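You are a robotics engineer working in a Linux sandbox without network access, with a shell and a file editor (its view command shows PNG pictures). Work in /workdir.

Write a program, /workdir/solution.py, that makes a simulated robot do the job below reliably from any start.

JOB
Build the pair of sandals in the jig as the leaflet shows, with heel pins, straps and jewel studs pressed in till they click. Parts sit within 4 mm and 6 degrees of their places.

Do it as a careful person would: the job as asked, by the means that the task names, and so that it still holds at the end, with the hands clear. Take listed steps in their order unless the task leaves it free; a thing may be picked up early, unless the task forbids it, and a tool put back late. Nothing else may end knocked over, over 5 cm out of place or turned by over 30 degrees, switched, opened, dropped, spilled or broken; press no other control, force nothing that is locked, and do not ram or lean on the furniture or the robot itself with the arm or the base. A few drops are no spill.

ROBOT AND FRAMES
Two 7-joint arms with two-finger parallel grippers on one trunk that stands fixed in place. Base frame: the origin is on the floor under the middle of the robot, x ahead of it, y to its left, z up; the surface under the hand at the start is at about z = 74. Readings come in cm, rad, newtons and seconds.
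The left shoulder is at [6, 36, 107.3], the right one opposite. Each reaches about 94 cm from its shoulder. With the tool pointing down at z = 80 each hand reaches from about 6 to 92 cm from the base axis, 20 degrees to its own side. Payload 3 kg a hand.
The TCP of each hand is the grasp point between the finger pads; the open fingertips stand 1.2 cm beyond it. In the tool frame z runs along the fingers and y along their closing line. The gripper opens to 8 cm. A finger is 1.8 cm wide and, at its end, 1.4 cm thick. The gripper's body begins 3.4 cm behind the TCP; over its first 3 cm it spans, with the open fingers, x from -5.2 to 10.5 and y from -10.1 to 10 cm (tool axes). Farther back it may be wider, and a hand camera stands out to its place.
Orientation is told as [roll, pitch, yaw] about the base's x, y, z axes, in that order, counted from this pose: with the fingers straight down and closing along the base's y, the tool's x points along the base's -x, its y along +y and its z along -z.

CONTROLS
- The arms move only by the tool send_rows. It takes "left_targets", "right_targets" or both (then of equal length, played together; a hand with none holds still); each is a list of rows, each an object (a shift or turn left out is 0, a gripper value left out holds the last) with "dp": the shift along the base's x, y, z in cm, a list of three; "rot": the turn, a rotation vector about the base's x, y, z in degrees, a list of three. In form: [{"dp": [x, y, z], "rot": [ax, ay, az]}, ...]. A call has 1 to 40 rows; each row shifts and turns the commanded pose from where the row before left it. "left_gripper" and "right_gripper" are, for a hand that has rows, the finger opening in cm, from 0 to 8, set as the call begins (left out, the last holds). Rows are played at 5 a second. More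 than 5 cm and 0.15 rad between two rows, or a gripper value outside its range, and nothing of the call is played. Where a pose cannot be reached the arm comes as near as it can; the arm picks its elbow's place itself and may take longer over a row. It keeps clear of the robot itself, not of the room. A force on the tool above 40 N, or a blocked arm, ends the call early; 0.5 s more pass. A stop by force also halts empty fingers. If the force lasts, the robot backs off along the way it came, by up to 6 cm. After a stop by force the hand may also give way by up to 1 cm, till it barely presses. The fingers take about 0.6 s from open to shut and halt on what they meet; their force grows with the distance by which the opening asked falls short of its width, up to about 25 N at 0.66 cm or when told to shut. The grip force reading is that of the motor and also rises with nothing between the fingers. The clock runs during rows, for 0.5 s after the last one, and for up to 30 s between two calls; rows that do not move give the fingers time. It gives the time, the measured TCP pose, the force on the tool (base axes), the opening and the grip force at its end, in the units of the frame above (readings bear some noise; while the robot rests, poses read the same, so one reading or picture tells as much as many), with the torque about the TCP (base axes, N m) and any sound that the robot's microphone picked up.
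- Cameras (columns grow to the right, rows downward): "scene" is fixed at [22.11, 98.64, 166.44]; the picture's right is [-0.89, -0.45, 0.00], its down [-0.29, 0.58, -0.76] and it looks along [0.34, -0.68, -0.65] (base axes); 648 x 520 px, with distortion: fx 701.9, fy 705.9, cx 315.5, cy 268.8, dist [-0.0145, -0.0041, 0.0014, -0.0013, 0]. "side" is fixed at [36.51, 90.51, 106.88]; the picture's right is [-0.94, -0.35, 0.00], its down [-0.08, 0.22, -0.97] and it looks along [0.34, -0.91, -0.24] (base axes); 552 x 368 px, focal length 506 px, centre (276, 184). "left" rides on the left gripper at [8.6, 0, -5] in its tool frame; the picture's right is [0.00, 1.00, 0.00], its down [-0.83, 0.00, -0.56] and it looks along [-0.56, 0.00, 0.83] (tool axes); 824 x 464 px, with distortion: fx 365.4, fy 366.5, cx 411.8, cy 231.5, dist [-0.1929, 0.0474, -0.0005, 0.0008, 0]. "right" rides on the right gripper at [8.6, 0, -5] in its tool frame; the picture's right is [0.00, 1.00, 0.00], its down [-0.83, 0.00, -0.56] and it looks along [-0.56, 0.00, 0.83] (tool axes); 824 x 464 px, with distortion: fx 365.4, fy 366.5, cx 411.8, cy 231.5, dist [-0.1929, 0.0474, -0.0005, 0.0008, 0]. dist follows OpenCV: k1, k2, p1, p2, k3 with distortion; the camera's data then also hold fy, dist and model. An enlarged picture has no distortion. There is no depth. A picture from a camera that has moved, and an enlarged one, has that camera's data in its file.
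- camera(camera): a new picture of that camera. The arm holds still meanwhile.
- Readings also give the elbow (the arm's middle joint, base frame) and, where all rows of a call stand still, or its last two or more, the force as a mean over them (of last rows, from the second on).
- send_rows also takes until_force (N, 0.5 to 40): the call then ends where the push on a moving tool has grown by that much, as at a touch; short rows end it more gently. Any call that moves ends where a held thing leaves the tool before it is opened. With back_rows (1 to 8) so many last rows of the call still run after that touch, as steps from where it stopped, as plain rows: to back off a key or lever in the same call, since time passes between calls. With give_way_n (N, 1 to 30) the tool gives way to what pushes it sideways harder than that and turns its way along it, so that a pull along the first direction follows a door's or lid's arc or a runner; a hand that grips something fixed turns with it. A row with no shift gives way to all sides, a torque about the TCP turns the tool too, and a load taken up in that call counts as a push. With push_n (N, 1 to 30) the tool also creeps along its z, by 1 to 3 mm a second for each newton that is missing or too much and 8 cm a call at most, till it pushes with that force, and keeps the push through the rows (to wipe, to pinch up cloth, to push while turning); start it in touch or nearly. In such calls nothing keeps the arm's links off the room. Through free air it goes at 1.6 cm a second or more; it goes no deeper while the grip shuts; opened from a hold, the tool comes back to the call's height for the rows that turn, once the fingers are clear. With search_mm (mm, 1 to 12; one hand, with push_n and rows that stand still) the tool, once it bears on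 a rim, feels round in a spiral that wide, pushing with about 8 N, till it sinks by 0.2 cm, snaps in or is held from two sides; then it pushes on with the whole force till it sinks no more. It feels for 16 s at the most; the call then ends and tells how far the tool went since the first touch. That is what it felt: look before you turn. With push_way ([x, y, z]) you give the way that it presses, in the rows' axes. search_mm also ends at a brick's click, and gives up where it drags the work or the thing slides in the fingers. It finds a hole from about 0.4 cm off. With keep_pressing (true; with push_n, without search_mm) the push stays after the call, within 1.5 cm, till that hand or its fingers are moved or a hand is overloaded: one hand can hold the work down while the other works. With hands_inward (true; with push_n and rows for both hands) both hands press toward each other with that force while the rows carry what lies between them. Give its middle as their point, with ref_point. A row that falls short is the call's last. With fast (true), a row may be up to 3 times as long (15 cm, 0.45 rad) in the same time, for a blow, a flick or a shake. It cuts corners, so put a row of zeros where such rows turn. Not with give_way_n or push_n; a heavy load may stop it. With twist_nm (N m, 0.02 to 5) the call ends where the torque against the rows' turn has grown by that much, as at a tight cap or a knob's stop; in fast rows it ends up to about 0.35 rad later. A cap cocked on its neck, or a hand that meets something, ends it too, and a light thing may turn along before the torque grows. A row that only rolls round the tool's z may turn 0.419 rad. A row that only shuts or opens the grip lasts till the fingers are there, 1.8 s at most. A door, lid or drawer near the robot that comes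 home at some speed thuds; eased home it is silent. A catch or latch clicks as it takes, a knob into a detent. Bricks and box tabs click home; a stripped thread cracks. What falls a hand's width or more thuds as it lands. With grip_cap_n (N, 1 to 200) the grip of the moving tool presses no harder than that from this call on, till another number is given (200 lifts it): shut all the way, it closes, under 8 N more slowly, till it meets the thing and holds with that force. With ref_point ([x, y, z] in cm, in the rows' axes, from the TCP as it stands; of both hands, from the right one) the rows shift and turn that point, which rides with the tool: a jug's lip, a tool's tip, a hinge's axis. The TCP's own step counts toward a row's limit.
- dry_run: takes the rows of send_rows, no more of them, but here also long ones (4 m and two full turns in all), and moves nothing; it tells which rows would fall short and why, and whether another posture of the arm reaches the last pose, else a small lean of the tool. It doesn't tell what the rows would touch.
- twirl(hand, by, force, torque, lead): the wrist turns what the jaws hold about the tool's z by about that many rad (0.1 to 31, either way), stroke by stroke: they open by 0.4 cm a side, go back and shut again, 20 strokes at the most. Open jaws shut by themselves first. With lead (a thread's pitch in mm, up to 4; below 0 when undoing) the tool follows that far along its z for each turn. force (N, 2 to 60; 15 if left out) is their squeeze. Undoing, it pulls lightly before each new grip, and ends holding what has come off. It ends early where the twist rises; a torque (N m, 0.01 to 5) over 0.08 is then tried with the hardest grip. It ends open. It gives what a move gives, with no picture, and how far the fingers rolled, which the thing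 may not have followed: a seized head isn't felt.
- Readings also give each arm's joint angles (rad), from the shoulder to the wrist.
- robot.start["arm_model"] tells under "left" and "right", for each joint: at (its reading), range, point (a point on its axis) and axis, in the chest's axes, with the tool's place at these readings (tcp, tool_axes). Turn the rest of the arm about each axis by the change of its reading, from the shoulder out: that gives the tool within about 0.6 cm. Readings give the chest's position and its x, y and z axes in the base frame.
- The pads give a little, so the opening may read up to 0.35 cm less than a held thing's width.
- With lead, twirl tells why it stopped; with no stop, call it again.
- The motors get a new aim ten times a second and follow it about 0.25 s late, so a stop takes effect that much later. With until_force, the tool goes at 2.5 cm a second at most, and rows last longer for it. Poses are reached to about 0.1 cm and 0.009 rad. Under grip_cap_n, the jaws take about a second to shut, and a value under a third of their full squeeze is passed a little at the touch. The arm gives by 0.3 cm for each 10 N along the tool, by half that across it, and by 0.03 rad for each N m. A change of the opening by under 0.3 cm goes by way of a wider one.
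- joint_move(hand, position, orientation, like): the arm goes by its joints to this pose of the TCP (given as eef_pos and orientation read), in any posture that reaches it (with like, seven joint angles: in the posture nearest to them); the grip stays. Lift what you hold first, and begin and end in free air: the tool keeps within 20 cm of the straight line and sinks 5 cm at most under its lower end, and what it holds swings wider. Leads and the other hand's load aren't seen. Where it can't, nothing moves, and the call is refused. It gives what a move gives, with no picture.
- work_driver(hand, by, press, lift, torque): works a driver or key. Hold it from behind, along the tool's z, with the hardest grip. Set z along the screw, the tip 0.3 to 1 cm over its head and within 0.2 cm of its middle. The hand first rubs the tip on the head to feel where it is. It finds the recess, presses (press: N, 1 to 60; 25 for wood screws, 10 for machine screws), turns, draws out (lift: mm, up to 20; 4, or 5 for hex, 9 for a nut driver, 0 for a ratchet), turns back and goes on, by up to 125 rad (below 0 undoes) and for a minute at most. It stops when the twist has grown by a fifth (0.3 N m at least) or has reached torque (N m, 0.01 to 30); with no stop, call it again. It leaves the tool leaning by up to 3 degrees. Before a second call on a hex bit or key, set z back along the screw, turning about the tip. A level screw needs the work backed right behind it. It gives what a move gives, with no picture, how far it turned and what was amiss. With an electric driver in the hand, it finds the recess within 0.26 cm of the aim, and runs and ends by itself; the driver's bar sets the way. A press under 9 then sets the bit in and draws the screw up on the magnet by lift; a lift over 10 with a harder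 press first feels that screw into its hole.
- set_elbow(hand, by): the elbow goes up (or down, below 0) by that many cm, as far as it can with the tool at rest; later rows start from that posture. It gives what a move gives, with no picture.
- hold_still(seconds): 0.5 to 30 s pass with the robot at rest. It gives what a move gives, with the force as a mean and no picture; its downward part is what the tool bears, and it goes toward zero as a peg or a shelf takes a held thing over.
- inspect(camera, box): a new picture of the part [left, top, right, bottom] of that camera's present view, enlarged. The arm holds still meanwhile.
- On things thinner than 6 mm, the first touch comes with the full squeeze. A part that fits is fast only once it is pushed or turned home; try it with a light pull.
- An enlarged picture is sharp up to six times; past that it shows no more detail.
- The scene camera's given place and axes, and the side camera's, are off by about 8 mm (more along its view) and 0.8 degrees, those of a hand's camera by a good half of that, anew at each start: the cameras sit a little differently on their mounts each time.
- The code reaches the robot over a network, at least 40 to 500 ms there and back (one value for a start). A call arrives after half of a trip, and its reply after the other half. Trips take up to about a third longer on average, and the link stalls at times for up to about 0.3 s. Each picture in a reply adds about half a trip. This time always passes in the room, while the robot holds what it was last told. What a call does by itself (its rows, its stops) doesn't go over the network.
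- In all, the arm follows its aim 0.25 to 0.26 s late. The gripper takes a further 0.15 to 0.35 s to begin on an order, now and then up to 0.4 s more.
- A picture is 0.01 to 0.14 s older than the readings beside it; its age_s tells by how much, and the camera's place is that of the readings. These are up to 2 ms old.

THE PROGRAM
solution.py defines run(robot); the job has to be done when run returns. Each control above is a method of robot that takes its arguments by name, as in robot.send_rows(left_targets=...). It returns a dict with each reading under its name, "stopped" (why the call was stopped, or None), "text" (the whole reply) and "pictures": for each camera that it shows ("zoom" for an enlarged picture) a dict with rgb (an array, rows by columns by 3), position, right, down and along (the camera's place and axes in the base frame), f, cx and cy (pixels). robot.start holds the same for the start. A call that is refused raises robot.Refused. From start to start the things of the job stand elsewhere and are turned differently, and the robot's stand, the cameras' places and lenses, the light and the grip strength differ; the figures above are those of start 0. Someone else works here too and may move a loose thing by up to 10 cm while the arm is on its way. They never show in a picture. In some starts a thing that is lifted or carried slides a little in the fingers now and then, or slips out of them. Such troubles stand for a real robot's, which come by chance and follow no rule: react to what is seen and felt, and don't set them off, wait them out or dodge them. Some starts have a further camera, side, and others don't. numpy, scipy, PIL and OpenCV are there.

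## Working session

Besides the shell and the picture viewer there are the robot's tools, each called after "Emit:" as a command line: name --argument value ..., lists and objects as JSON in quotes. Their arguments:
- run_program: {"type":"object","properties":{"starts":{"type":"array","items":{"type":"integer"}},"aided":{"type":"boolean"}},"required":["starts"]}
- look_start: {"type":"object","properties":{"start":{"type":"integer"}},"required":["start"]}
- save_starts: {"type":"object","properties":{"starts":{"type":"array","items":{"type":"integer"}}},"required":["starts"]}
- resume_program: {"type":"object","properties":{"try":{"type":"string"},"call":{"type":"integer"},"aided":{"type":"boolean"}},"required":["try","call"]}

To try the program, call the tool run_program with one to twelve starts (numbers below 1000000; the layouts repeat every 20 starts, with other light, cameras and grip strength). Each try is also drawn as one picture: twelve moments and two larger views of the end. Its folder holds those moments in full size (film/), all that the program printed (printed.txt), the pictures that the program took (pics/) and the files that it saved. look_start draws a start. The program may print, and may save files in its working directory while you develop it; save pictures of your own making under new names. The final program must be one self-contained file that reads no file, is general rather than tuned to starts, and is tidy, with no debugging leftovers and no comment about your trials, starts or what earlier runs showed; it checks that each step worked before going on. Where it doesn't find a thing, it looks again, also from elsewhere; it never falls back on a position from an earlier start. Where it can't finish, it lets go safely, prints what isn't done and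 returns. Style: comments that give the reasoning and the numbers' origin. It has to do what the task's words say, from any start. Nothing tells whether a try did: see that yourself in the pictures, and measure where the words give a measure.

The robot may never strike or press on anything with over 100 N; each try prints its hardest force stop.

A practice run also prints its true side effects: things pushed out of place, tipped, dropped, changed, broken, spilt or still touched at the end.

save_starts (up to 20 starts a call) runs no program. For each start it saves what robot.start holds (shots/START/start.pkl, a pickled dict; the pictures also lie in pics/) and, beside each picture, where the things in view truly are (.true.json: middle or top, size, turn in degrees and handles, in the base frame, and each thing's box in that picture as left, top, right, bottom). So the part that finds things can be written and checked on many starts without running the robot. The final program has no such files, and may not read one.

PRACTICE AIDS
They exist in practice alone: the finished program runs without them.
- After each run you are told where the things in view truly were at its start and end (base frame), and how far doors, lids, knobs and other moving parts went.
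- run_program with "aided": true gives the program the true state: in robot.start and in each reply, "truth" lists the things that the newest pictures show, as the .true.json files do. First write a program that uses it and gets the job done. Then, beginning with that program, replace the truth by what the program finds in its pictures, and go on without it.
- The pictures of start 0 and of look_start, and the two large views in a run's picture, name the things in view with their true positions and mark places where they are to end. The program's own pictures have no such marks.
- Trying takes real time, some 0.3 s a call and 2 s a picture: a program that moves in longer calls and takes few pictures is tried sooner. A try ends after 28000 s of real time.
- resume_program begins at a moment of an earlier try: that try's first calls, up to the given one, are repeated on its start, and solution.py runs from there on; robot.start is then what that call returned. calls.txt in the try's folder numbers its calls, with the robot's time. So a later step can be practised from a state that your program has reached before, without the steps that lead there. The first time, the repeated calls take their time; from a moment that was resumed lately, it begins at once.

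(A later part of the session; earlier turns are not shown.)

```bash
cd /workdir; cat src/d_search.py
```

```text
# ---------------------------------------------------------------- finding loose parts

HUES = ("black", "beige", "grey", "brown", "blue", "gold", "edge")
SEEN = 0.6      # the least score at which a part counts as seen; wrong readings score about 0.2 to 0.5
CLEAR = 0.76    # from this score on, no look-alike is to be feared
NARROWING = (0.8, 0.5, 0.3, 0.2, 0.12, 0.08)        # cm to each side of an edge in which a fit looks for it


class Ground:
    """Height of the highest thing at each spot of the table, in cells of 0.1 cm."""

    CELL, CORNER, SIZE = 0.1, np.array([-36.0, -72.0]), (920, 1440)

    def __init__(self, solids):
        self.heights, self.widened = np.zeros(self.SIZE, np.float32), {}
        layers = []
        for solid in solids:
            count = 1 if np.allclose(solid[0, :, :2], solid[-1, :, :2], atol=0.3) else 100
            rings = np.linspace(solid[0], solid[-1], count + 1)
            layers += [(upper[0, 2], lower) for lower, upper in zip(rings, rings[1:])]
        for height, outline in sorted(layers, key=lambda layer: layer[0]):
            cv2.fillConvexPoly(self.heights, self.cells(outline)[:, ::-1].astype(np.int32), float(height))

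    def bearing(self, parts):
        """This ground with parts lying on it."""
        other = copy.copy(self)
        other.heights, other.widened = self.heights.copy(), {}
        for part in parts:
            cloud = apply(part.at, part.shape.cloud)
            np.maximum.at(other.heights, tuple(self.cells(cloud).T), np.float32(cloud[:, 2]))
        return other

    def cells(self, points):
        return np.clip(((points[..., :2] - self.CORNER) / self.CELL + 0.5).astype(int), 0, np.array(self.SIZE) - 1)

    def at(self, points, within):
        """The greatest height within so many cm of each point, or the least if within is negative."""
        size = 2 * round(abs(within) / self.CELL) + 1
        if (within > 0, size) not in self.widened:
            disc = cv2.getStructuringElement(cv2.MORPH_ELLIPSE if size < 16 else cv2.MORPH_RECT, (size, size))
            self.widened[within > 0, size] = (cv2.dilate if within > 0 else cv2.erode)(self.heights, disc)
        cells = self.cells(points)
        return self.widened[within > 0, size][cells[..., 0], cells[..., 1]]


def spins(shape, degrees=15):
    """The turns about its own axis after which a part is the same."""
    return [pose(rotation=turn(Z, spin)) for spin in np.arange(0, 360, max(360 / shape.symmetry, degrees))]


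def twin(shape, at, like):
    """Of the poses in which a part looks the same, the one nearest to another pose."""
    if shape.symmetry == ROUND:
        return pose(at[:3, 3], align(like[:3, 2], at[:3, 2]) @ like[:3, :3])
    return max((at @ spin for spin in spins(shape)), key=lambda other: np.sum(other[:3, :3] * like[:3, :3]))


def stable(shape, down):
    """A part rests with this way down if tipping it 7 degrees to any side lifts its middle."""
    corners = shape.hull - shape.middle
    tipped = unit(down + 0.12 * ring(circle(0, 0, 1, 8), 0) @ align(Z, down).T)
    return (corners @ tipped.T).max(axis=0).min() > (corners @ down).max()


def stances(shape):
    """The ways in which a part can rest, as rotations from upright. Upright, as in a rack, comes first."""
    corners, downs = shape.hull - shape.middle, [-Z]
    for down in sorted(ConvexHull(corners).equations[:, :3], key=lambda d: (corners @ d).max()):
        if stable(shape, down):
            if shape.symmetry == ROUND:
                down = np.array([np.hypot(*down[:2]), 0, down[2]])
            twins = [down, down * [-1, -1, 1]][:shape.symmetry]
            if min(angle(other, downs).min() for other in twins) > (12 if shape.radius > 5 else 30):
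                downs.append(down)
    return [align(down, -Z) for down in downs]


class Template:
    """What the colour volume should hold round a part in one stance, measured from its anchor.

    Mostly the faces that look upward count: the steep ones of a shiny part mirror the bench. A fringe
    beside the part has to lack its colour, so that it doesn't match inside something larger. Polished
    steel may take on any colour, so there the upper edges count as much, and one of them is the anchor.
    """

    def __init__(self, shape, stance, count):
        skin = shape.skin @ stance.T
        hues = np.array([HUES.index(c) for c in shape.colours])[shape.skin_solid]
        up = (shape.skin_normal @ stance.T)[:, 2]
        weight = np.cumsum(np.maximum(up + 0.25, 0) ** 2)
        inner = np.searchsorted(weight, (np.arange(count) + 0.5) / count * weight[-1])
        around = (skin[inner][:, None] + ring(circle(0, 0, 0.9, 6), 0)).reshape(-1, 3)
        outer = np.nonzero(cKDTree(skin[:, :2]).query(around[:, :2])[0] > 0.55)[0]
        outer = outer[np.linspace(0, len(outer) - 1, count // 2).astype(int)]
        points, self.hues = np.r_[skin[inner], around[outer]], np.r_[hues[inner], hues[inner[outer // 6]]]
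        self.weights = np.float32([1 / count] * count + [-1 / count] * len(outer))
        self.hue = np.bincount(hues[inner]).argmax()
        if shape.polished:
            upper = shape.edge[shape.sharp & (np.maximum(shape.normal1 @ stance[2], shape.normal2 @ stance[2]) > 0.5)]
            upper = upper[np.linspace(0, len(upper) - 1, count).astype(int)] @ stance.T
            self.hue = HUES.index("edge")
            points, self.hues = np.r_[points, upper], np.r_[self.hues, [self.hue] * count]
            self.hues[count:count + len(outer)] = self.hue
            self.weights = np.r_[self.weights * np.repeat([0.3, 1], [count, len(outer)]), [0.7 / count] * count]
        own = points[(self.hues == self.hue) & (self.weights > 0)]
        anchor = own[np.linalg.norm(own - own.mean(axis=0), axis=1).argmin()]
        self.points, self.height, self.part = points - anchor, anchor[2] - skin[:, 2].min(), pose(-anchor, stance)


STANCES = {name: stances(shape) for name, shape in SHAPES.items()}
PROPPED = {"shank": [turn(Y, degrees) for degrees in (-32, 14, 28, 180, 142)]}      # it often leans on a rack
TEMPLATES = {name: [(Template(shape, s, 36), Template(shape, s, 140)) for s in STANCES[name] + PROPPED.get(name, [])]
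             for name, shape in SHAPES.items()}


class Volume:
    """For each colour and each spot over the table: 1 if all views show that colour there, -1 if all
    show bare bench. Another part's colour counts as 0, for that part may only stand in front, and so
    does whatever the bench or a known part accounts for."""

    CELL, SPARE = 0.35, 12      # spare layers below and above keep a template's points inside

    def __init__(self, views, low, high, bench, known):
        self.low = np.array([low[0], low[1], -self.SPARE * self.CELL])
        rows, columns = np.ceil((np.array(high) - low) / self.CELL).astype(int)
        heights = np.arange(0, 8.5, self.CELL)
        total = np.zeros((2, len(heights), rows, columns, 4), np.float32)
        for view in views:
            votes, tops = self.votes(view, bench, known)
            halves = [np.ascontiguousarray(half) for half in np.split(votes, 2, axis=2)]
            lens = np.array([[view.f, 0, view.cx], [0, view.f, view.cy], [0, 0, 3]]) / 3 @ view.pose[:3, :3].T
            for layer, height in enumerate(heights):
                plane = lens @ np.c_[Y * self.CELL, X * self.CELL, np.r_[low, height] - view.pose[:3, 3]]
                for sums, half in zip(total, halves):
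                    sums[layer] += cv2.warpPerspective(cv2.copyTo(half, np.uint8(tops < height + 0.5)), plane,
                                                       (columns, rows), flags=cv2.WARP_INVERSE_MAP | cv2.INTER_LINEAR)
        total = np.concatenate(np.moveaxis(total, -1, 1))
        self.values = np.zeros((len(HUES), len(heights) + 2 * self.SPARE, rows, columns), np.float32)
        self.values[:, :self.SPARE - 1] = -1
        self.values[:, self.SPARE:-self.SPARE] = total[:-1] / np.maximum(total[-1], 1.5 * 255)
        # Edges are thin, so they get a halo by which a rough guess can find them.
        self.values[-1] = (self.values[-1] + ndimage.maximum_filter(self.values[-1], (5, 3, 3))) / 2
        self.strides = np.array([columns, 1, rows * columns])

    def votes(self, view, bench, known):
        """For every third pixel the colours' chances and its worth, and the height of the fixed thing there."""
        scale = 0.8 * view.f / view.pose[2, 3]
        margin = int(0.5 * scale) + 3
        if view.votes is None:
            depths, clutter = view.depths(bench.triangles), view.depths(mesh(bench.clutter))
            rays = view.rays(np.moveaxis(np.indices(depths.shape)[::-1], 0, -1) * 3)
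            tops = view.pose[2, 3] + rays[..., 2] / (rays @ view.pose[:3, 2]) * depths
            # A far view is coarse, and the leaflets' drawings have every colour of the kit.
            plain = ~ndimage.binary_dilation((clutter <= depths) & (clutter < 500), iterations=2)
            worth = np.clip(-30 * rays[..., 2] / view.pose[2, 3], 0, 1.2) * (rays[..., 2] < -0.2) * plain * view.valid[::3, ::3]
            bare = np.float32(view.coat(("green", "jig", "wood")))
            steps = view.steps(scale, self.CELL) * 510 - 255
            steps[view.cover(list(BENCH.corners[np.unique(BENCH.ends[BENCH.sharp], axis=0)]) + MARKINGS, margin) & (steps > -40)] = -40
            coats = [view.coat((hue,)) - bare for hue in HUES[:-1]] + [steps, np.full_like(bare, 255)]
            view.votes = np.float32(np.stack([cv2.blur(c, (3, 3))[::3, ::3] * worth for c in coats], axis=-1)), tops
        votes = view.votes[0].copy()
        for part in known:
            cover = view.cover([apply(part.at, part.shape.hull)], margin)[::3, ::3]
            if part.shape.paint == ("black",):      # steel that lies on it stands out all the same
                cover &= votes[..., HUES.index("grey")] < 0.4 * votes[..., -1]
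            for hue in map(HUES.index, part.shape.paint + ("edge",)):
                votes[cover, hue] = np.minimum(votes[cover, hue], -0.15 * votes[cover, -1])
        return votes, view.votes[1]

    def cells(self, offsets):
        return np.rint(offsets / self.CELL).astype(np.int32) @ self.strides

    def match(self, template, cells):
        return self.values.take(cells + template.hues * self.values[0].size, mode="clip") @ template.weights

    def seeds(self, hue, spacing):
        """The spot that has a colour most clearly, out of each small block that has it at all."""
        layer, row, column = np.nonzero(self.values[hue] > 0.25)
        spots = (np.c_[row, column, layer] * self.CELL + self.low)[np.argsort(-self.values[hue, layer, row, column])]
        return spots[np.unique(np.floor(spots / spacing) @ [1, 1e3, 1e6], return_index=True)[1]]

    def guesses(self, name, ground, most):
        """Likely poses of a part: every turn of every stance at every spot of its colour, then refined."""
        shape, rough = SHAPES[name], []
        for number, (coarse, fine) in enumerate(TEMPLATES[name]):
            spots = self.seeds(coarse.hue, 1.05 if shape.radius > 8 else 0.7)
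            lowest, give = spots[:, 2] - coarse.height, 0.5 + 0.2 * shape.radius
            spots = spots[(lowest > -give) & (lowest < ground.at(spots, min(shape.radius, 6)) + give) & (ground.at(spots, 0) < 11)]
            span = 360 / shape.symmetry if abs(coarse.part[2, 2]) > 0.99 else 360
            turns = Rotation.from_rotvec(np.outer(np.arange(0, span, min(30, 60 / shape.radius)), Z), degrees=True).as_matrix()
            cells = self.cells(spots - self.low)[:, None]
            scores = np.array([self.match(coarse, cells + self.cells(coarse.points @ t.T)) for t in turns])
            best = [np.unravel_index(flat, scores.shape) for flat in np.argsort(-scores.ravel())[:300]]
            rough += [(scores[t, s], pose(spots[s], turns[t]) @ fine.part, number) for t, s in best if scores[t, s] > 0.1]
        refined = [(*self.refine(shape, TEMPLATES[name][number][1], at), number)
                   for _, at, number in varied(shape, rough, 1.2, 3 * most)]
        return [at for score, at, _ in varied(shape, refined, 0.6, most) if score > 0.2]

    def refine(self, shape, template, at):
        """Climbs to the best match nearby: tries small moves at random and follows the best tenth."""
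        at, random = at @ inverse(template.part), np.random.default_rng(0)
        for size in (1, 1, 0.8, 0.6, 0.45, 0.3):
            steps = random.normal(size=(90, 6)) * size * np.r_[0.3, 0.3, 0.3, [min(0.2, 0.9 / shape.radius)] * 3]
            turns = Rotation.from_rotvec(steps[:, 3:]).as_matrix() @ at[:3, :3]
            points = template.points @ turns.transpose(0, 2, 1) + (at[:3, 3] + steps[:, :3])[:, None]
            scores = self.match(template, self.cells(points - self.low))
            best = np.argsort(-scores)[:8]
            at = twisted(at, steps[best].mean(axis=0), at[:3, 3])
        return scores[best].mean(), at @ template.part


def apart(shape, a, b):
    """How far a part's ends lie apart in two poses (b may be many); turns that look alike don't count."""
    ends = np.c_[shape.centre + np.r_[np.eye(3), -np.eye(3)] * shape.radius * 0.7, np.ones(6)].T
    ends = ends[:, 2::3] if shape.symmetry == ROUND else ends
    twins = [ends, ends * [[-1], [-1], [1], [1]]][:shape.symmetry]
    return np.min([np.linalg.norm(a @ ends - b @ other, axis=-2).mean(axis=-1) for other in twins], axis=0)


def varied(shape, guesses, distance, most):
    """The best of these (score, pose, stance) that lie apart from one another.

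    Some places and stances match more easily than others, so each counts less once it has had a turn.
    """
    if not guesses:
        return []
    scores, poses, numbers = (np.array(column) for column in zip(*guesses))
    middles, kept = (poses @ np.r_[shape.centre, 1])[:, :2], []
    while len(kept) < most and np.isfinite(scores.max()):
        best = scores.argmax()
        kept.append(guesses[best])
        near, alike = np.linalg.norm(middles - middles[best], axis=1) < 1 + shape.radius / 2, numbers == numbers[best]
        scores = np.where(apart(shape, poses[best], poses) > distance, scores - near * (0.05 + 0.06 * alike), -np.inf)
    return kept


def settled(name, at, ground):
    """The pose in which a part would rest on level ground, if it is within 25 degrees of one."""
    shape, down = SHAPES[name], -at[2, :3]
    downs = np.array([-stance[2] @ spin[:3, :3].T for stance in STANCES[name] for spin in spins(shape, 5)])
    nearest = downs[angle(downs, down).argmin()]
    if angle(nearest, down) > 25:
        return None
    middle = apply(at, shape.centre)
    at = pose(middle, align(at[:3, :3] @ nearest, -Z)) @ shifted(at, -middle)
    points = apply(at, shape.points)
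    return shifted(at, -Z * np.clip((points[:, 2] - ground.at(points, 0)).min(), -0.6, 0.6))


def painted(shape, at, views, blockers):
    """The share of a part's visible, upward faces that the views show in the part's own colours.

    Polished steel may show any colour, but where it is black it is only a sole's empty groove.
    """
    shown = weight = 0.0
    some = np.s_[::max(1, len(shape.skin) // 150)]
    normals = shape.skin_normal[some] @ at[:3, :3].T
    points = apply(at, shape.skin[some]) + 0.03 * normals
    for view in views:
        facing = dots(normals, unit(view.pose[:3, 3] - points))
        index = np.nonzero((facing > 0.2) & view.shows(points))[0]
        if len(index):
            index = index[~view.hides(points[index], np.concatenate([apply(at, shape.triangles), *blockers]))]
            worth = facing[index] * np.maximum(normals[index, 2] + 0.25, 0.1) ** 2
            coat = 255 - view.coat(("black",)) if shape.polished else view.coat(shape.paint)
            shown += worth @ view.look_up(coat, view.project(points[index])) / 255
            weight += worth.sum()
    return shown / max(weight, 1e-6)


def best_views(shape, at, views, blockers, most):
    """The views that show most of a part, and largest."""
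    points = apply(at, shape.skin[::max(1, len(shape.skin) // 24)]) + 0.15 * Z
    worth = []
    for view in views:
        shown = points[view.shows(points)]
        clear = (~view.hides(shown, np.concatenate(blockers))).sum() / len(points) if len(shown) else 0
        worth.append(clear ** 2 * min(view.f / np.linalg.norm(points[0] - view.pose[:3, 3]), 40) * (clear > 0.3))
    return [views[i] for i in np.argsort(worth)[::-1][:most] if worth[i] > 0]


class Part:
    """One part of the kit where it was last seen, with the share of its outline that was found there."""

    def __init__(self, name, at, score=0, views=()):
        self.name, self.shape, self.at, self.score, self.views = name, SHAPES[name], at, score, list(views)
        self.fitted = self.examined = False
        self.laid = 0           # how often it has been laid aside
        self.checks = 0         # how often it has been checked in a seat since it was put there
        self.failures = []      # the grips that went wrong on it

    def doubt(self):
        """It may have moved, so it is to be looked at again before it is handled."""
        self.score, self.examined = 0, False

    def adopt(self, reading):
        self.name, self.shape, self.at, self.score, self.views = reading.name, reading.shape, reading.at, reading.score, reading.views

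    def points(self):
        return apply(self.at, self.shape.points)

    def triangles(self):
        return apply(self.at, self.shape.triangles)

    def centre(self):
        return apply(self.at, self.shape.centre)

    def overlaps(self, other):
        """Whether one of the two takes up room of the other, as two readings of one thing do."""
        far = np.linalg.norm(self.centre() - other.centre()) > self.shape.radius + other.shape.radius
        if far or set(self.shape.paint).isdisjoint(other.shape.paint):
            return False
        a, b = self.points(), other.points()
        return max((cKDTree(a).query(b)[0] < 0.3).mean(), (cKDTree(b).query(a)[0] < 0.3).mean()) > 0.17


def look_alikes(part, wanted):
    """Other readings of the same blob: the part turned end for end or over, and its sister part."""
    sisters = {"left": "right", "right": "left", "tall": "low", "low": "tall"}
    first, *rest = part.name.split()
    names = {part.name, " ".join([sisters.get(first, first)] + rest)}
    slope = turn(Y, np.degrees(np.arctan(-np.polyfit(*part.shape.skin[:, ::2].T, 1)[0])) * (part.shape.radius > 5))
    half_turns = [np.eye(3)] + [turn(axis, 180) for axis in slope.T][:1 if part.shape.symmetry > 1 else 3]
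    slides = (0, -1.2, 1.2) if part.shape.polished else (0,)        # its long, straight edges fit at any of these
    if part.shape.radius < 1.5:        # all but a ball, so any stance may be the true one
        return [(part.name, pose(part.centre(), turn(Z, heading) @ stance) @ pose(-part.shape.centre))
                for stance in STANCES[part.name] for heading in range(0, 360, 360 if abs(stance[2, 2]) > 0.99 else 60)]
    return [(name, part.at @ pose(part.shape.middle + slide * slope[:, 0], half) @ pose(-SHAPES[name].middle))
            for name in sorted(names & set(wanted)) for half in half_turns for slide in slides]


class Bench:
    """What is known of the work place, in the bench's frame."""

    def __init__(self):
        self.parts, self.phantoms = [], []      # phantoms: finds that a closer look didn't bear out
        self.put_up(leaflet(-25, 25))

    def put_up(self, stand):
        self.clutter = CLUTTER + [stand]
        self.triangles, self.bare = mesh(JIG + WOOD + self.clutter), Ground(JIG + STEEL + WOOD + self.clutter)
        self.solid = Ground(JIG + BOARDS + RESTS + self.clutter)        # less the holders, whose holes a part may stand in

    def find_leaflet(self, views):
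        """The leaflet behind the jig isn't fixed to the racks; till it is found it is taken to be wider."""
        shape = Shape([leaflet(-21, 21)], colours=["grey"], step=0.5)
        known = slack((0.7, 0.7, 0.01), (0.01, 0.01, 2))
        at, score, _ = max((fit(shape, pose((0, y, 0)), views, (0.8, 0.5, 0.3, 0.2, 0.12), known, [mesh(WOOD)])
                            for y in np.arange(-4.8, 5, 1.2)), key=lambda found: found[1])
        if score > 0.45:
            self.put_up(apply(at, leaflet(-21.4, 21.4)))

    def missing(self):
        return list((collections.Counter(KIT) - collections.Counter(part.name for part in self.parts)).elements())

    def others(self, *parts):
        return [p for p in self.parts if p not in parts]

    def blockers(self, parts, near):
        """Triangles of the fixed things, and of those parts that are close enough to hide this point.

        The parts are taken as 0.15 cm lower, so that a sole doesn't hide what lies in its groove.
        """
        return [self.triangles] + [p.triangles() - 0.15 * Z for p in parts if np.linalg.norm(p.centre() - near) < p.shape.radius + 12]

    def judge(self, name, at, views, others, ground, tilt=15):
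        """Fits a guess to the pictures. It scores less if it has the wrong colour, floats or sinks in."""
        shape = SHAPES[name]
        blockers = self.blockers(others, apply(at, shape.centre))
        views = best_views(shape, at, views, blockers, 4)
        if len(views) < 2:
            return Part(name, at, 0, views)
        at, edges, visible = fit(shape, at, views, NARROWING, slack(0.6, (tilt, tilt, 15)), blockers)
        points = apply(at, shape.points)
        floats, sinks = (points[:, 2] - ground.at(points, 0.3)).min(), (self.solid.at(points, -0.5) - points[:, 2]).max()
        rests = np.interp(max(floats, sinks), [0.25, 1], [1, 0.5])
        colour = np.interp(painted(shape, at, views, blockers), [0.2, 0.55], [0.5, 1])
        return Part(name, at, edges * rests * colour * np.interp(visible, [0.2, 0.6], [0.6, 1]), views)

    def best_reading(self, find, readings, views, others, ground):
        """Tries other readings of a find; one that rests on level ground is the likelier."""
        scored = [(find.score, find)]
        for name, at in readings:
            level = settled(name, at, ground)
            tries = [(0.04, level, 0.3)] * (level is not None) + [(0, at, 15)] * bool(level is None or SHAPES[name].radius > 4)
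            for bonus, start, tilt in tries:
                part = self.judge(name, start, views, others, ground, tilt)
                scored.append((part.score + bonus, part))
        return max(scored, key=lambda reading: reading[0])[1]

    def read_again(self, part, views, thorough=False):
        """A new reading of a known part; a thorough one also weighs its look-alikes."""
        others = self.others(part)
        ground, names = self.bare.bearing(others), self.missing() + [part.name]
        find = self.judge(part.name, part.at, views, others, ground)
        readings = look_alikes(find, names) if thorough else [(find.name, find.at)]
        return self.best_reading(find, readings, views, others, ground)

    def search(self, views, low, high):
        """Adds the missing parts that lie between two corners, the clearest first, and returns the doubtful finds.

        What is found is taken out of the colour volume, so that fainter things stand out in the next pass.
        """
        def new(find):
            return find.name in self.missing() and not any(map(find.overlaps, self.parts)) and not any(
                p.name == find.name and apart(p.shape, p.at, find.at) < 1 for p in self.phantoms)

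        explained, finds = None, []
        for needed, most in ((CLEAR, 2), (0.68, 5), (SEEN, 12)):
            wanted = self.missing()
            if wanted and explained != len(self.parts):
                explained, volume = len(self.parts), Volume(views, low, high, self, self.parts)
                ground = self.bare.bearing(self.parts)
            finds = [self.judge(name, at, views, self.parts, ground) for name in sorted(set(wanted))
                     for at in volume.guesses(name, ground, most + wanted.count(name))]
            finds.sort(key=lambda p: -p.score)
            for find in finds:
                if find.score > needed - 0.22 and new(find):
                    best = self.best_reading(find, look_alikes(find, self.missing()), views, self.parts, ground)
                    if best.score > needed and new(best):
                        self.parts.append(best)
        return list(filter(new, finds))
```

```bash
cd /workdir; diff src/f_plan.py src_bak3/f_plan.py; cat tools/t_shove.py; cat tools/dev.py; cat tools/x_dev.py; cat tools/ed.py; cat tools/lg.sh; ls runs
```

```text
328c328
< # ---------------------------------------------------------------- dragging a part out of a corner
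---
> # ---------------------------------------------------------------- shoving a part out of a corner
330,332c330,332
< Drag = collections.namedtuple("Drag", "cost arm start travel opening")
< # The shut fingers or one of the open ones: the opening, and the middle of the tip that is set on the part.
< DRAGGERS = ((0, (0, 0, FINGERTIP)), (8, (0, 4.5, FINGERTIP)))
---
> Shove = collections.namedtuple("Shove", "cost arm start travel opening")
> # The shut fingers or one of the open ones: the opening, and the middle of the tip that shoves.
> SHOVERS = ((0, (0, 0, FINGERTIP)), (8, (0, 4.6, FINGERTIP)))
335,340c335,337
< def touches_on_top(part, ground, arm, opening, fingertip):
<     """Poses, drawn at random, in which a fingertip rests on a part and the hand on nothing else, with their costs.
< 
<     The less the hand leans, the more room it has, and the lower and nearer to its middle it meets the part, the better.
<     """
<     random, count, points = np.random.default_rng(0), 200000, part.points()
---
> def usable_turns(part, ground, arm, opening, fingertip):
>     """Turns of the hand, drawn at random, with which the arm can get a fingertip down to a part."""
>     random, count = np.random.default_rng(0), 100000
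342a340
>     points = part.points()
344c342
<     tools = tools[arm.may_reach(tools)][:20000]
---
>     tools = tools[arm.may_reach(tools)][:12000]
346,354c344,365
<     alone, middle = BARE_TABLE.bearing([part]), apply(part.at, part.shape.middle)
<     tools[:, 2, 3] -= finger_room(alone, tools, opening, -0.1)
<     fingers = placed(tools, np.vstack([(PAD_POINTS + opening / 2 * Y) * [1, side, 1] for side in (1, -1)]))
<     gaps = fingers[..., 2] - alone.at(fingers, -0.3)        # 0.3 cm inside the part's rim, where the pad won't slip off
<     contacts = fingers[np.arange(len(tools)), gaps.argmin(axis=1)]
<     costs = (angle(tools[:, :3, 2], -Z) / 45) ** 2 + 0.5 * np.linalg.norm((contacts - middle)[:, :2], axis=1)
<     costs += contacts[:, 2] - points[:, 2].min() + 0.7 * (headroom(ground, tools, opening, 0.6) < 0.1)
<     fine = (gaps.min(axis=1) < 0.12) & (headroom(ground, tools, opening, 0.1) > 0.2)
<     return tools[fine], costs[fine] + arm.solve(tools[fine], ground)[1]
---
>     return tools[np.isfinite(arm.solve(tools, ground)[1]), :3, :3] if len(tools) else []
> 
> 
> def first_touches(part, way, ground, arm, turns, opening, fingertip):
>     """Poses, drawn at random, from which a fingertip meets a part within 3 cm of going one way, and their costs.
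> 
>     The hand is as low as it can be. The less it leans, the lower it meets the part, and the nearer to its middle, the better.
>     """
>     random, count = np.random.default_rng(0), 8000
>     tools = np.tile(np.eye(4), (count, 1, 1))
>     tools[:, :3, :3] = turns[random.integers(len(turns), size=count)]
>     middle = apply(part.at, part.shape.middle)
>     back, beside = random.uniform(-1, 1.8 - ((part.points() - middle) @ way).min(), count), random.uniform(-1.6, 1.6, count)
>     tools[:, :3, 3] = middle - np.outer(back, way) + np.outer(beside, np.cross(Z, way)) - tools[:, :3, :3] @ fingertip
>     kept = np.nonzero(arm.may_reach(shifted(pose(), Z) @ tools))[0][:1500]
>     tools, beside, alone = tools[kept], beside[kept], BARE_TABLE.bearing([part])
>     tools[:, 2, 3] -= headroom(ground.bearing([part]), tools, opening, 0.1)
>     bites = -np.array([finger_room(alone, pose(distance * way) @ tools, opening) for distance in (1, 2, 3)])
>     height = (tools[:, :3, :3] @ fingertip + tools[:, :3, 3])[:, 2] - part.points()[:, 2].min()
>     costs = (angle(tools[:, :3, 2], -Z) / 45) ** 2 + np.abs(beside) + height
>     fine = (bites.max(axis=0) > 0.4) & (height < 1.5)
>     return tools[fine], costs[fine]
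366,367c377,378
< def drags(part, ground, arms):
<     """Ways to drag a part along what it lies on to a better place, best first."""
---
> def shoves(part, ground, arms):
>     """Ways to shove a part along what it lies on to a better place, best first."""
369,386c380,399
<     for arm, (opening, fingertip) in itertools.product(arms, DRAGGERS):
<         starts, start_costs = touches_on_top(part, ground, arm, opening, fingertip)
<         best = np.argsort(start_costs)[:min(np.isfinite(start_costs).sum(), 150)]
<         for way in ring(circle(0, 0, 1, 18), 0):
<             tools, costs = starts[best], start_costs[best]
<             for distance in range(1, 11):
<                 moved = points + distance * way
<                 if (ground.at(moved, 0.1) > moved[:, 2] + 0.15).any() or moved[:, 0].min() < TABLE_EDGE + 4:
<                     break
<                 free = headroom(ground, pose(distance * way) @ tools, opening, 0.1) > 0.1
<                 tools, costs = tools[free], costs[free]
<                 if distance in (3, 6, 10) and len(tools):
<                     total = costs + arm.solve(pose(distance * way) @ tools, ground)[1] + 0.08 * distance
<                     found.append(Drag(total.min(), arm, tools[total.argmin()], distance * way, opening))
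<     onward = functools.lru_cache(None)(lambda *travel: ease_of_picking(part, shifted(part.at, travel), ground, arms))
<     rated = [drag._replace(cost=drag.cost + onward(*drag.travel)) for drag in found
<              if np.isfinite(drag.cost) and onward(*drag.travel) < onward(0, 0, 0) - 0.5]
<     return sorted(rated, key=lambda drag: drag.cost)
---
>     shovers = [(arm, usable_turns(part, ground, arm, *shover), *shover) for arm in arms for shover in SHOVERS]
>     for heading, (arm, turns, opening, fingertip) in itertools.product(range(0, 360, 20), shovers):
>         way, tools = turn(Z, heading) @ X, None
>         for distance in range(1, 12 * bool(len(turns))):
>             moved = points + distance * way
>             if (ground.at(moved, 0.1) > moved[:, 2] + 0.15).any() or moved[:, 0].min() < TABLE_EDGE + 4:
>                 break
>             if tools is None:
>                 tools, costs = first_touches(part, way, ground, arm, turns, opening, fingertip)
>             free = headroom(ground, pose((distance + 1) * way) @ tools, opening, 0.1) > -0.02
>             tools, costs = tools[free], costs[free]
>             if distance in (3, 7, 11) and len(tools):
>                 total = costs + np.maximum(*(arm.solve(pose(d * way) @ tools, ground)[1] for d in (0, distance + 1)))
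>                 total += 0.7 * (headroom(ground, tools, opening, 0.6) < -0.02) + 0.08 * distance
>                 found.append(Shove(total.min(), arm, tools[total.argmin()], (distance + 1) * way, opening))
>     onward = functools.lru_cache(None)(lambda *travel: ease_of_picking(part, shifted(part.at, travel - unit(travel)), ground, arms))
>     now = ease_of_picking(part, part.at, ground, arms)
>     rated = [shove._replace(cost=shove.cost + onward(*shove.travel)) for shove in found
>              if np.isfinite(shove.cost) and onward(*shove.travel) < now - 0.5]
>     return sorted(rated, key=lambda shove: shove.cost)
from dev import *
class R: start=ld('/workdir/shots/0/start.pkl')
for s,name,xy in eval(sys.argv[1]):
    B=world(s); L=Link(R); arms=[Arm(L,h,pose((52.6,Y0[s%20],74))) for h in HANDS]
    p=min([p for p in B.parts if p.name==name],key=lambda p:np.linalg.norm(p.centre()[:2]-xy))
    l=settled(p.name,p.at,B.bare)
    if l is not None: p.at=l
    t=time.time(); S=drags(p,B.bare.bearing(B.others(p)),arms); print('L',s,name,eul(p.at),len(S),'%.0fs'%(time.time()-t))
    for x in S[:5]: print('   %.1f'%x.cost,x.arm.hand,x.travel.round(1),x.opening,'at',x.start[:3,3].round(1),'z',x.start[:3,2].round(2),'y',x.start[:3,1].round(2))
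import sys,pickle,glob,os,json,time
sys.path.insert(0,'/workdir/tools')
for _f in sorted(glob.glob('/workdir/src/*.py')): exec(compile(open(_f).read(),_f,'exec'))
from mont import mont
np.set_printoptions(precision=3,suppress=True,linewidth=200)
def mnt(x): return pose(x[:3],Rotation.from_rotvec(x[3:]).as_matrix())
def six(M): return np.r_[M[:3,3],np.degrees(Rotation.from_matrix(M[:3,:3]).as_rotvec())]
def eul(M): return np.r_[M[:3,3],Rotation.from_matrix(M[:3,:3]).as_euler('xyz',degrees=True)].round(2)
def ld(f): return pickle.load(open(f,'rb'))
def draw(v,items,up=1,rot=True,crop=None,gain=1.2,blockers=()):
    im=np.clip(cv2.resize(v.rgb,None,fx=up,fy=up,interpolation=cv2.INTER_CUBIC)*float(gain),0,255).astype(np.uint8); P=[]
    cols=[(255,0,255),(0,255,255),(255,255,0),(255,60,60)]
    for k,(shape,at) in enumerate(items):
        e=Edges(v,shape,at,blockers,most=5000); p=(v.project(apply(at,shape.edge[e.index]))+0.5)*up-0.5; P.append(p)
        for q in p: cv2.circle(im,(int(round(q[0]*16)),int(round(q[1]*16))),10,cols[k%4],-1,cv2.LINE_AA,4)
    if crop:
        p=(v.project(apply(items[0][1],items[0][0].hull))+.5)*up-.5
        c=(p.min(0)+p.max(0))/2; w,h=crop; s=max(((p.max(0)-p.min(0))*1.4/[w,h]))
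        M=np.array([[1/s,0,w/2-c[0]/s],[0,1/s,h/2-c[1]/s]]); im=cv2.warpAffine(im,M,(w,h),flags=cv2.INTER_AREA)
    return np.ascontiguousarray(im[::-1,::-1]) if rot else im
def survey_dir(s): return '/workdir/runs/%s_start%d/'%('007' if s<10 else '008',s)
_cal=ld('/workdir/view/cal.pkl') if os.path.exists('/workdir/view/cal.pkl') else {}
def survey(s):
    V=[]
    for h in HANDS:
        b,m=_cal[s,h]
        for i in range(6):
            v=View(ld(survey_dir(s)+'%s%d.pkl'%(h[0].upper(),i))['pic'],h,m); v.name='%s%d'%(h[0].upper(),i)
            v.screens=v.local(apply(v.told@inverse(CAMERA),mesh(finger_solids(8)))); v.pose=inverse(b)@v.pose; V.append(v)
    return V
def ortho(v,xr,yr,z=0,res=.08,step=5):
    x=np.arange(xr[1],xr[0],-res); y=np.arange(yr[1],yr[0],-res); XX,YY=np.meshgrid(x,y,indexing='ij')
    P=np.stack([XX,YY,0*XX+z],-1); uv=v.project(P).astype(np.float32)
    a=np.clip(cv2.remap(v.rgb,uv[...,0],uv[...,1],cv2.INTER_LINEAR)*1.2*v.shows(P)[...,None],0,255).astype(np.uint8); g=a.copy()
    for t in np.arange(np.ceil(xr[0]/step)*step,xr[1],step):
        c=int((xr[1]-t)/res); cv2.line(g,(0,c),(len(y),c),(255,0,255),1); cv2.putText(a,'%g'%t,(2,c),0,.4,(255,255,0),1)
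    for t in np.arange(np.ceil(yr[0]/step)*step,yr[1],step):
        c=int((yr[1]-t)/res); cv2.line(g,(c,0),(c,len(x)),(255,0,255),1); cv2.putText(a,'%g'%t,(c+2,12),0,.4,(255,255,0),1)
    return cv2.addWeighted(a,.7,g,.3,0)
TN={'heel tip':'heel tip','pegged heel':'heel','left slotted sole':'left sole','right slotted sole':'right sole','bent shank':'shank','left footbed':'left footbed','right footbed':'right footbed','padded heel pin':'pin','tall silver strap':'tall strap','low glitter strap':'low strap','jewel stud':'stud'}
Y0=[2,-3,7,12,-3,7,7,2,12,7,-3,7,7,2,-3,-3,12,7,7,7]
def truth(s):
    seen={}
    for f in sorted(glob.glob(f'/workdir/shots/{s}/pics/*.true.json')+glob.glob(f'/workdir/shots/{s+20}/pics/*.true.json')):
        for t in json.load(open(f))['things']: seen[t['name'],tuple(np.round(t['centre'][:2]))]=(TN[t['name']],np.array(t['centre'])-[52.6,Y0[s%20],74],t['yaw'],t['tilt'])
    return list(seen.values())
old_survey=survey
def mkview(d):
    v=View.__new__(View); v.votes=None; v.cast=np.zeros(3); v.__dict__.update(d); return v
def survey(s):
    f=sorted(glob.glob('/workdir/runs/*_start%d/survey.pkl'%s))
    V=[mkview(x) for x in ld(f[-1])['views']] if f else old_survey(s)
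    for h in HANDS:
        own=[v for v in V if v.hand==h]
        for v in own: v.cast=np.zeros(3)
        c=np.median([v.off_colour() for v in own],0)
        for v in own: v.cast=c
    return V
def world(s):
    d=ld('/workdir/view/world%d.pkl'%s); B=Bench(); B.put_up(d['leaf']); B.parts=[Part(*p) for p in d['parts']]; return B
def job(run,call=None):
    """The job as it stood at a checkpoint, with a robot that does nothing."""
    g=globals()
    if '_load' not in g: exec(open('/workdir/tools/x_dev.py').read().split('_real_run')[0],g)
    d=glob.glob('/workdir/runs/%s*'%run)[0]; fs=sorted(glob.glob(d+'/ck*.pkl'))
    class R: Refused=KeyError
    return g['_load'](R(),fs[-1] if call is None else [f for f in fs if int(f[-8:-4])<=call][-1])
def hd(h): return '%s w%.1f/%.1f th%d lean%d yaw%d c%.1f g%s'%(h.arm.hand[0],h.width,h.opening,angle(h.grip[:3,2],-Z),angle(h.tool[:3,2],-Z),eul(h.tool@pose(rotation=TOOL_DOWN))[5],h.cost,h.grip[:3,3].round(2))
# ======================= development wrapper (never in the final file)
import os as _os, json as _json, pickle as _pk, time as _time, traceback as _tb
try:
    import threadpoolctl as _tp; _tp.threadpool_limits(1)
except Exception: pass
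cv2.setNumThreads(1)
np.set_printoptions(precision=2, suppress=True, linewidth=200)
_CFG = {}
class _D: calls = 0; t = 0; f = None; nview = 0; t0 = _time.time(); job = None
def _log(*a):
    _D.f.write('%4d %4.0f %4.0f ' % (_D.calls, _D.t, _time.time() - _D.t0) + ' '.join(str(x) for x in a) + '\n'); _D.f.flush()
def _eul(M): return np.r_[M[:3, 3], Rotation.from_matrix(M[:3, :3]).as_euler('xyz', degrees=True)].round(2)
def _six(M): return np.r_[M[:3, 3], np.degrees(Rotation.from_matrix(M[:3, :3]).as_rotvec())].round(2)
class _Robot:
    def __init__(s, r): s._r = r; s.start = r.start; s.Refused = r.Refused
    def __getattr__(s, n):
        f = getattr(s._r, n)
        def g(**k):
            _D.calls += 1
            try: r = f(**k)
            except s._r.Refused as e: _log('   REFUSED', n, e); raise
            _D.t = r.get('time_s', _D.t)
            extra = {a: b for a, b in r.items() if a not in s._known and not a.startswith(('left', 'right')) and n != 'dry_run'}
            if n == 'send_rows':
                h = 'left' if 'left_targets' in k else 'right'
                if r['stopped'] or extra or any(x in k for x in ('until_force', 'push_n')) or _CFG.get('verbose'):
                    _log('      rows', h, len(k[h + '_targets']), {a: b for a, b in k.items() if 'targets' not in a}, 'stop:', r['stopped'] and r['stopped'].replace("; the commanded pose now lies on the row's line, as far along as the tool got", '').replace('the force on the tool changed by as much as was asked', 'TOUCH'), 'F', r[h + '_wrist_force'], 'op', r[h + '_opening'], {a: b for a, b in extra.items() if not a.startswith('stopped in')}, (r['text'].split('time_s')[0][-300:].strip(), r[h + '_eef_pos']) if 'push_n' in k else '')
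            if n == 'dry_run' and 'every row' not in r['text']: _log('      dry', r['text'])
            if r.get('truth'): s.truth = r['truth']
            return r
        return g
    _known = {'stopped', 'text', 'time_s', 'chest position', 'chest axes', 'truth', 'pictures'}
def _vid(v):
    if not hasattr(v, 'file'):
        _D.nview += 1; v.file = _os.path.abspath('v%03d.pkl' % _D.nview)
    if not _os.path.exists(v.file):
        d = dict(v.__dict__, levels={}, coats={}, votes=None); d['rgb'] = cv2.imencode('.png', v.rgb, [cv2.IMWRITE_PNG_COMPRESSION, 1])[1]; d['valid'] = np.packbits(v.valid)
        _pk.dump(d, open(v.file, 'wb'))
    return v.file
def _vload(f, cache={}):
    if f not in cache:
        v = View.__new__(View); v.__dict__.update(_pk.load(open(f, 'rb'))); v.rgb = cv2.imdecode(v.rgb, 1)
        v.valid = np.unpackbits(v.valid)[:v.rgb.size // 3].reshape(v.rgb.shape[:2]); cache[f] = v
    return cache[f]
def _pd(p): return dict({k: v for k, v in p.__dict__.items() if k != 'shape'}, views=[_vid(v) for v in p.views])
def _pl(d):
    p = Part(d['name'], d['at']); p.__dict__.update(d); p.views = [_vload(f) for f in d['views']]; return p
def _save(j):
    ix = j.bench.parts.index
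    d = dict(calls=_D.calls, start=j.link.robot.start, readings={k: v for k, v in j.link.readings.items() if k != 'pictures'}, leaf=j.bench.clutter[-1], parts=[_pd(p) for p in j.bench.parts],
             phantoms=[_pd(p) for p in j.bench.phantoms], job={k: v for k, v in j.__dict__.items() if k not in ('link', 'bench', 'arms', 'seats', 'mishaps')},
             arms=[dict(base=a.base, mount=a.mount, cast=a.cast, offsets=a.offsets, pictured=a.pictured, load=a.load and (ix(a.load.part),) + tuple(a.load[1:])) for a in j.arms],
             seats=[dict({k: v for k, v in s.__dict__.items() if k not in ('step', 'support', 'nominal', 'earlier', 'usual')}, part=s.part and ix(s.part)) for s in j.seats])
    st = _os.path.abspath('start.pkl')
    if not _os.path.exists(st): _pk.dump(d['start'], open(st, 'wb'))
    d['start'] = st; _pk.dump(d, open('ck%04d.pkl' % _D.calls, 'wb'))
def _load(robot, f):
    d = _pk.load(open(f, 'rb')); robot.start = _pk.load(open(d['start'], 'rb'))
    global find_bench
    keep, find_bench = find_bench, lambda *a: (pose(), 1)
    j = Job(robot); find_bench = keep
    j.link.readings = d['readings']; j.bench.put_up(d['leaf']); j.__dict__.update(d['job'])
    j.bench.parts = [_pl(p) for p in d['parts']]; j.bench.phantoms = [_pl(p) for p in d['phantoms']]
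    for a, x in zip(j.arms, d['arms']):
        a.__dict__.update(x); a.load = x['load'] and Load(j.bench.parts[x['load'][0]], *x['load'][1:])
    for s, x in zip(j.seats, d['seats']):
        s.__dict__.update(x); s.part = None if x['part'] is None else j.bench.parts[x['part']]
    _D.calls = d['calls']; return j
def _hd(h): return '%s w%.1f/%.1f th%d lean%d yaw%d c%.1f' % (h.arm.hand[0], h.width, h.opening, angle(h.grip[:3, 2], -Z), angle(h.tool[:3, 2], -Z), _eul(h.tool @ pose(rotation=TOOL_DOWN))[5], h.cost)
def _wrap(cls, name, before=None, after=None):
    f = getattr(cls, name)
    def g(self, *a, **k):
        c = before(self, *a, **k) if before else None
        r = f(self, *a, **k)
        if after: after(self, r, c, *a, **k)
        return r
    setattr(cls, name, g)
class _Stop(Exception): pass
def _ck(j):
    _save(j)
    if sum(s.part is not None for s in j.seats) >= _CFG.get('seats', 99) or _D.setbacks >= _CFG.get('setbacks', 99) or _time.time() - _D.t0 > _CFG.get('seconds', 1e9): raise _Stop
def _items(name, items):
    _pk.dump(items, open('o%04d_%s.pkl' % (_D.calls, name), 'wb'))
def _install():
    _D.setbacks = 0
    global print
    _p = print
    def print(*a):
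        _log('##', *a); _D.setbacks += a[0].startswith('Setback')
        if not a[0].startswith('Done'): _p(_D.calls, *a)
    _wrap(Job, 'put_right', _ck)
    _wrap(Arm, 'look', None, lambda s, r, c, *a, **k: (setattr(_D, 'last', (getattr(_D, 'last', []) + [r])[-4:]), s.mount[0, 3] and _vid(r)))
    _wrap(Cell, 'calibrate', None, lambda s, r, c, v: _log('calibrated', [_vid(x)[-8:-4] for x in v][::21], [(_six(a.base), _six(a.mount)) for a in s.arms], 'leaf', s.bench.clutter[-1][0, :, 1].mean().round(1)))
    _wrap(Bench, 'search', lambda s, *a: len(s.parts), lambda s, r, c, v, lo, hi: _log('search', lo, hi, [_vid(x)[-8:-4] for x in v][-4:], ''.join('\n          + %s %s %.2f' % (p.name, _eul(p.at), p.score) for p in s.parts[c:]), 'missing', s.missing(), [(p.name, p.centre().round(), round(p.score, 2)) for p in r[:4]]))
    def ex(s, r, c, p):
        _log('examined', c, '->', p.name, _eul(p.at), '%.2f' % p.score, p in s.bench.parts, [_vid(v)[-8:-4] for v in _D.last[-3:]]); _items('examine', ([_vid(v) for v in p.views], [(p.name, p.at)]))
    _wrap(Cell, 'examine', lambda s, p: '%s %s %.2f' % (p.name, _eul(p.at), p.score), ex)
    _wrap(Job, 'carry_out', lambda s, p, pl, seat: _log('PLAN', p.name, _eul(p.at), '->', seat, '%.1f' % pl.cost, _hd(pl.pick), '|', _hd(pl.put), '' if pl.meeting is None else 'HANDOVER %s' % _eul(pl.meeting)))
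    def cf(s, r, c, p, arm):
        _log('   confirm', (_six(p.at @ inverse(c))[3:]), (p.at - c)[:3, 3]); _items('confirm', ([_vid(_D.last[-1])], [(p.name, p.at)]))
    _wrap(Worker, 'confirm', lambda s, p, arm: p.at.copy(), cf)
    _wrap(Worker, 'close_on', None, lambda s, r, c, p, h, t: _log('   closed', h.arm.read('opening'), 'of %.2f' % h.width, 'grip', h.arm.read('gripper_force'), 'off', _six(inverse(t) @ h.arm.tool())))
    def ml(s, r, c, arm, views, *a):
        _log('   load %.2f' % r, (arm.load.at - c)[:3, 3], _six(arm.load.at @ inverse(c))[3:], [_vid(v)[-8:-4] for v in views]); _items('load', ([_vid(v) for v in views], [(arm.load.part.name, arm.tool() @ arm.load.at)]))
    _wrap(Worker, 'measure_load', lambda s, arm, v, *a: arm.load.at.copy(), ml)
    def mb(s, r, c, seat, arm):
        sp = seat.support and seat.support.part
        _log('   support', _eul(sp.at) if sp else _six(seat.jig), 'part', _eul(arm.load.part.at)); _items('both', ([_vid(v) for v in r], [(arm.load.part.name, arm.load.part.at)] + ([(sp.name, sp.at)] if sp else [('jig', seat.jig)])))
    _wrap(Worker, 'measure_both', None, mb)
    _wrap(Worker, 'let_go', lambda s, arm, o: _log('   let go at', _eul(arm.tool() @ arm.load.at)))
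    def ins(s, r, c, seat, p):
        _log('   seat', np.round(seat.error(p), 2), _eul(p.at), 'wanted', _eul(seat.pose())); _items('seat', ([_vid(v) for v in p.views], [(p.name, p.at)]))
    _wrap(Worker, 'inspect_seat', None, ins)
    _wrap(Worker, 'shove', lambda s, p, sh: _log('SHOVE', p.name, _eul(p.at), sh.arm.hand, 'c%.1f' % sh.cost, sh.travel.round(1), sh.opening, 'lean %d' % angle(sh.start[:3, 2], -Z), _eul(sh.start)))
    _wrap(Arm, 'unwind', lambda s: (_log('UNWIND', s.hand, s.read('joint angles'), s.read('elbow')), s.tool())[1], lambda s, r, c: _log('   unwound', s.read('joint angles'), s.read('elbow'), _six(inverse(c) @ s.tool()), s.link.readings['stopped'], s.link.readings['text'][:200]))
    _wrap(Job, 'take_note', lambda s, t: isinstance(t, ValueError) and _log(_tb.format_exc()))
    _wrap(Worker, 'press', None, lambda s, r, c, *a: _log('   pressed', s.link.clicks))
    if _CFG.get('verbose'):
        _wrap(Arm, 'follow', None, lambda s, r, c, path, *a, **k: path and _log('         arrival', _six(inverse(path[-1]) @ s.tool())))
    global fit
    _fit = fit
    if _CFG.get('fits'):
        def fit(shape, *a, **k):
            r = _fit(shape, *a, **k)
            who = __import__('sys')._getframe(1).f_code.co_name
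            if who not in ('judge', 'find_leaflet'): _log('         fit' if who != 'look_over' else '   final', who, '%.2f %.2f' % r[1:], _eul(r[0]) if who == 'look_over' else '')
            return r
_real_run = run
def run(robot):
    _CFG.update(_json.load(open('/workdir/devcfg.json'))); _D.f = open('log.txt', 'w'); _install(); robot = _Robot(robot)
    try:
        if _CFG.get('resume'):
            j = _load(robot, _CFG['resume'])
            if _CFG.get('code'): exec(open(_CFG['code']).read(), dict(globals(), j=j, robot=robot)); return
            j.work(); j.leave()
        else: _real_run(robot)
    except _Stop: _log('stopped by config')
    except Exception: _log(_tb.format_exc()); print('CRASH', _tb.format_exc()[-600:])
    _log('end, cpu %.0f' % _time.process_time(), 'rss', __import__('resource').getrusage(0).ru_maxrss // 1000)
def sub(f,a,b):
    f='/workdir/src/'+f+'.py' if '/' not in f else f
    s=open(f).read(); assert s.count(a)==1,(f,s.count(a),a); open(f,'w').write(s.replace(a,b))
def between(f,a,b,new):
    f='/workdir/src/'+f+'.py' if '/' not in f else f
    s=open(f).read(); assert s.count(a)==1,(f,s.count(a),a); i=s.index(a); j=s.index(b,i+len(a)) if b else len(s); open(f,'w').write(s[:i]+new+s[j:])
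#!/bin/bash
# lg.sh RUN [from] [to] [v]: condensed log
f=$(ls -d /workdir/runs/$1*)/log.txt
if [ -z "$4" ]; then P='arrival|  fit |confirm|closed|^ +\+ |calibrated|rows .*stop: None.*\{\} *$|rows .*TOUCH.*\{\} *$'; else P='  fit |^ +\+ '; fi
awk -v a=${2:-0} -v b=${3:-99999} '($1+0>=a && $1+0<=b) || $1+0==0' $f | grep -Ev "$P" | sed -E 's/ +/ /g; s/^ ?([0-9]+) [0-9]+ [0-9]+/\1/; s/\[ /[/g; s/ \]/]/g' | cut -c1-${W:-190}
002_start1
003_start0
004_start0
005_start0
007_start0
007_start1
007_start2
007_start3
007_start4
007_start5
007_start6
007_start7
007_start8
007_start9
008_start10
008_start11
008_start12
008_start13
008_start14
008_start15
008_start16
008_start17
008_start18
008_start19
009_start10
010_start22
010_start23
010_start25
010_start32
011_start21
012_start21
013_start21
013_start25
013_start26
013_start27
014_start21
015_start20
015_start24
015_start31
015_start33
016_start40
016_start41
016_start44
016_start46
017_start42
017_start43
017_start45
017_start48
```

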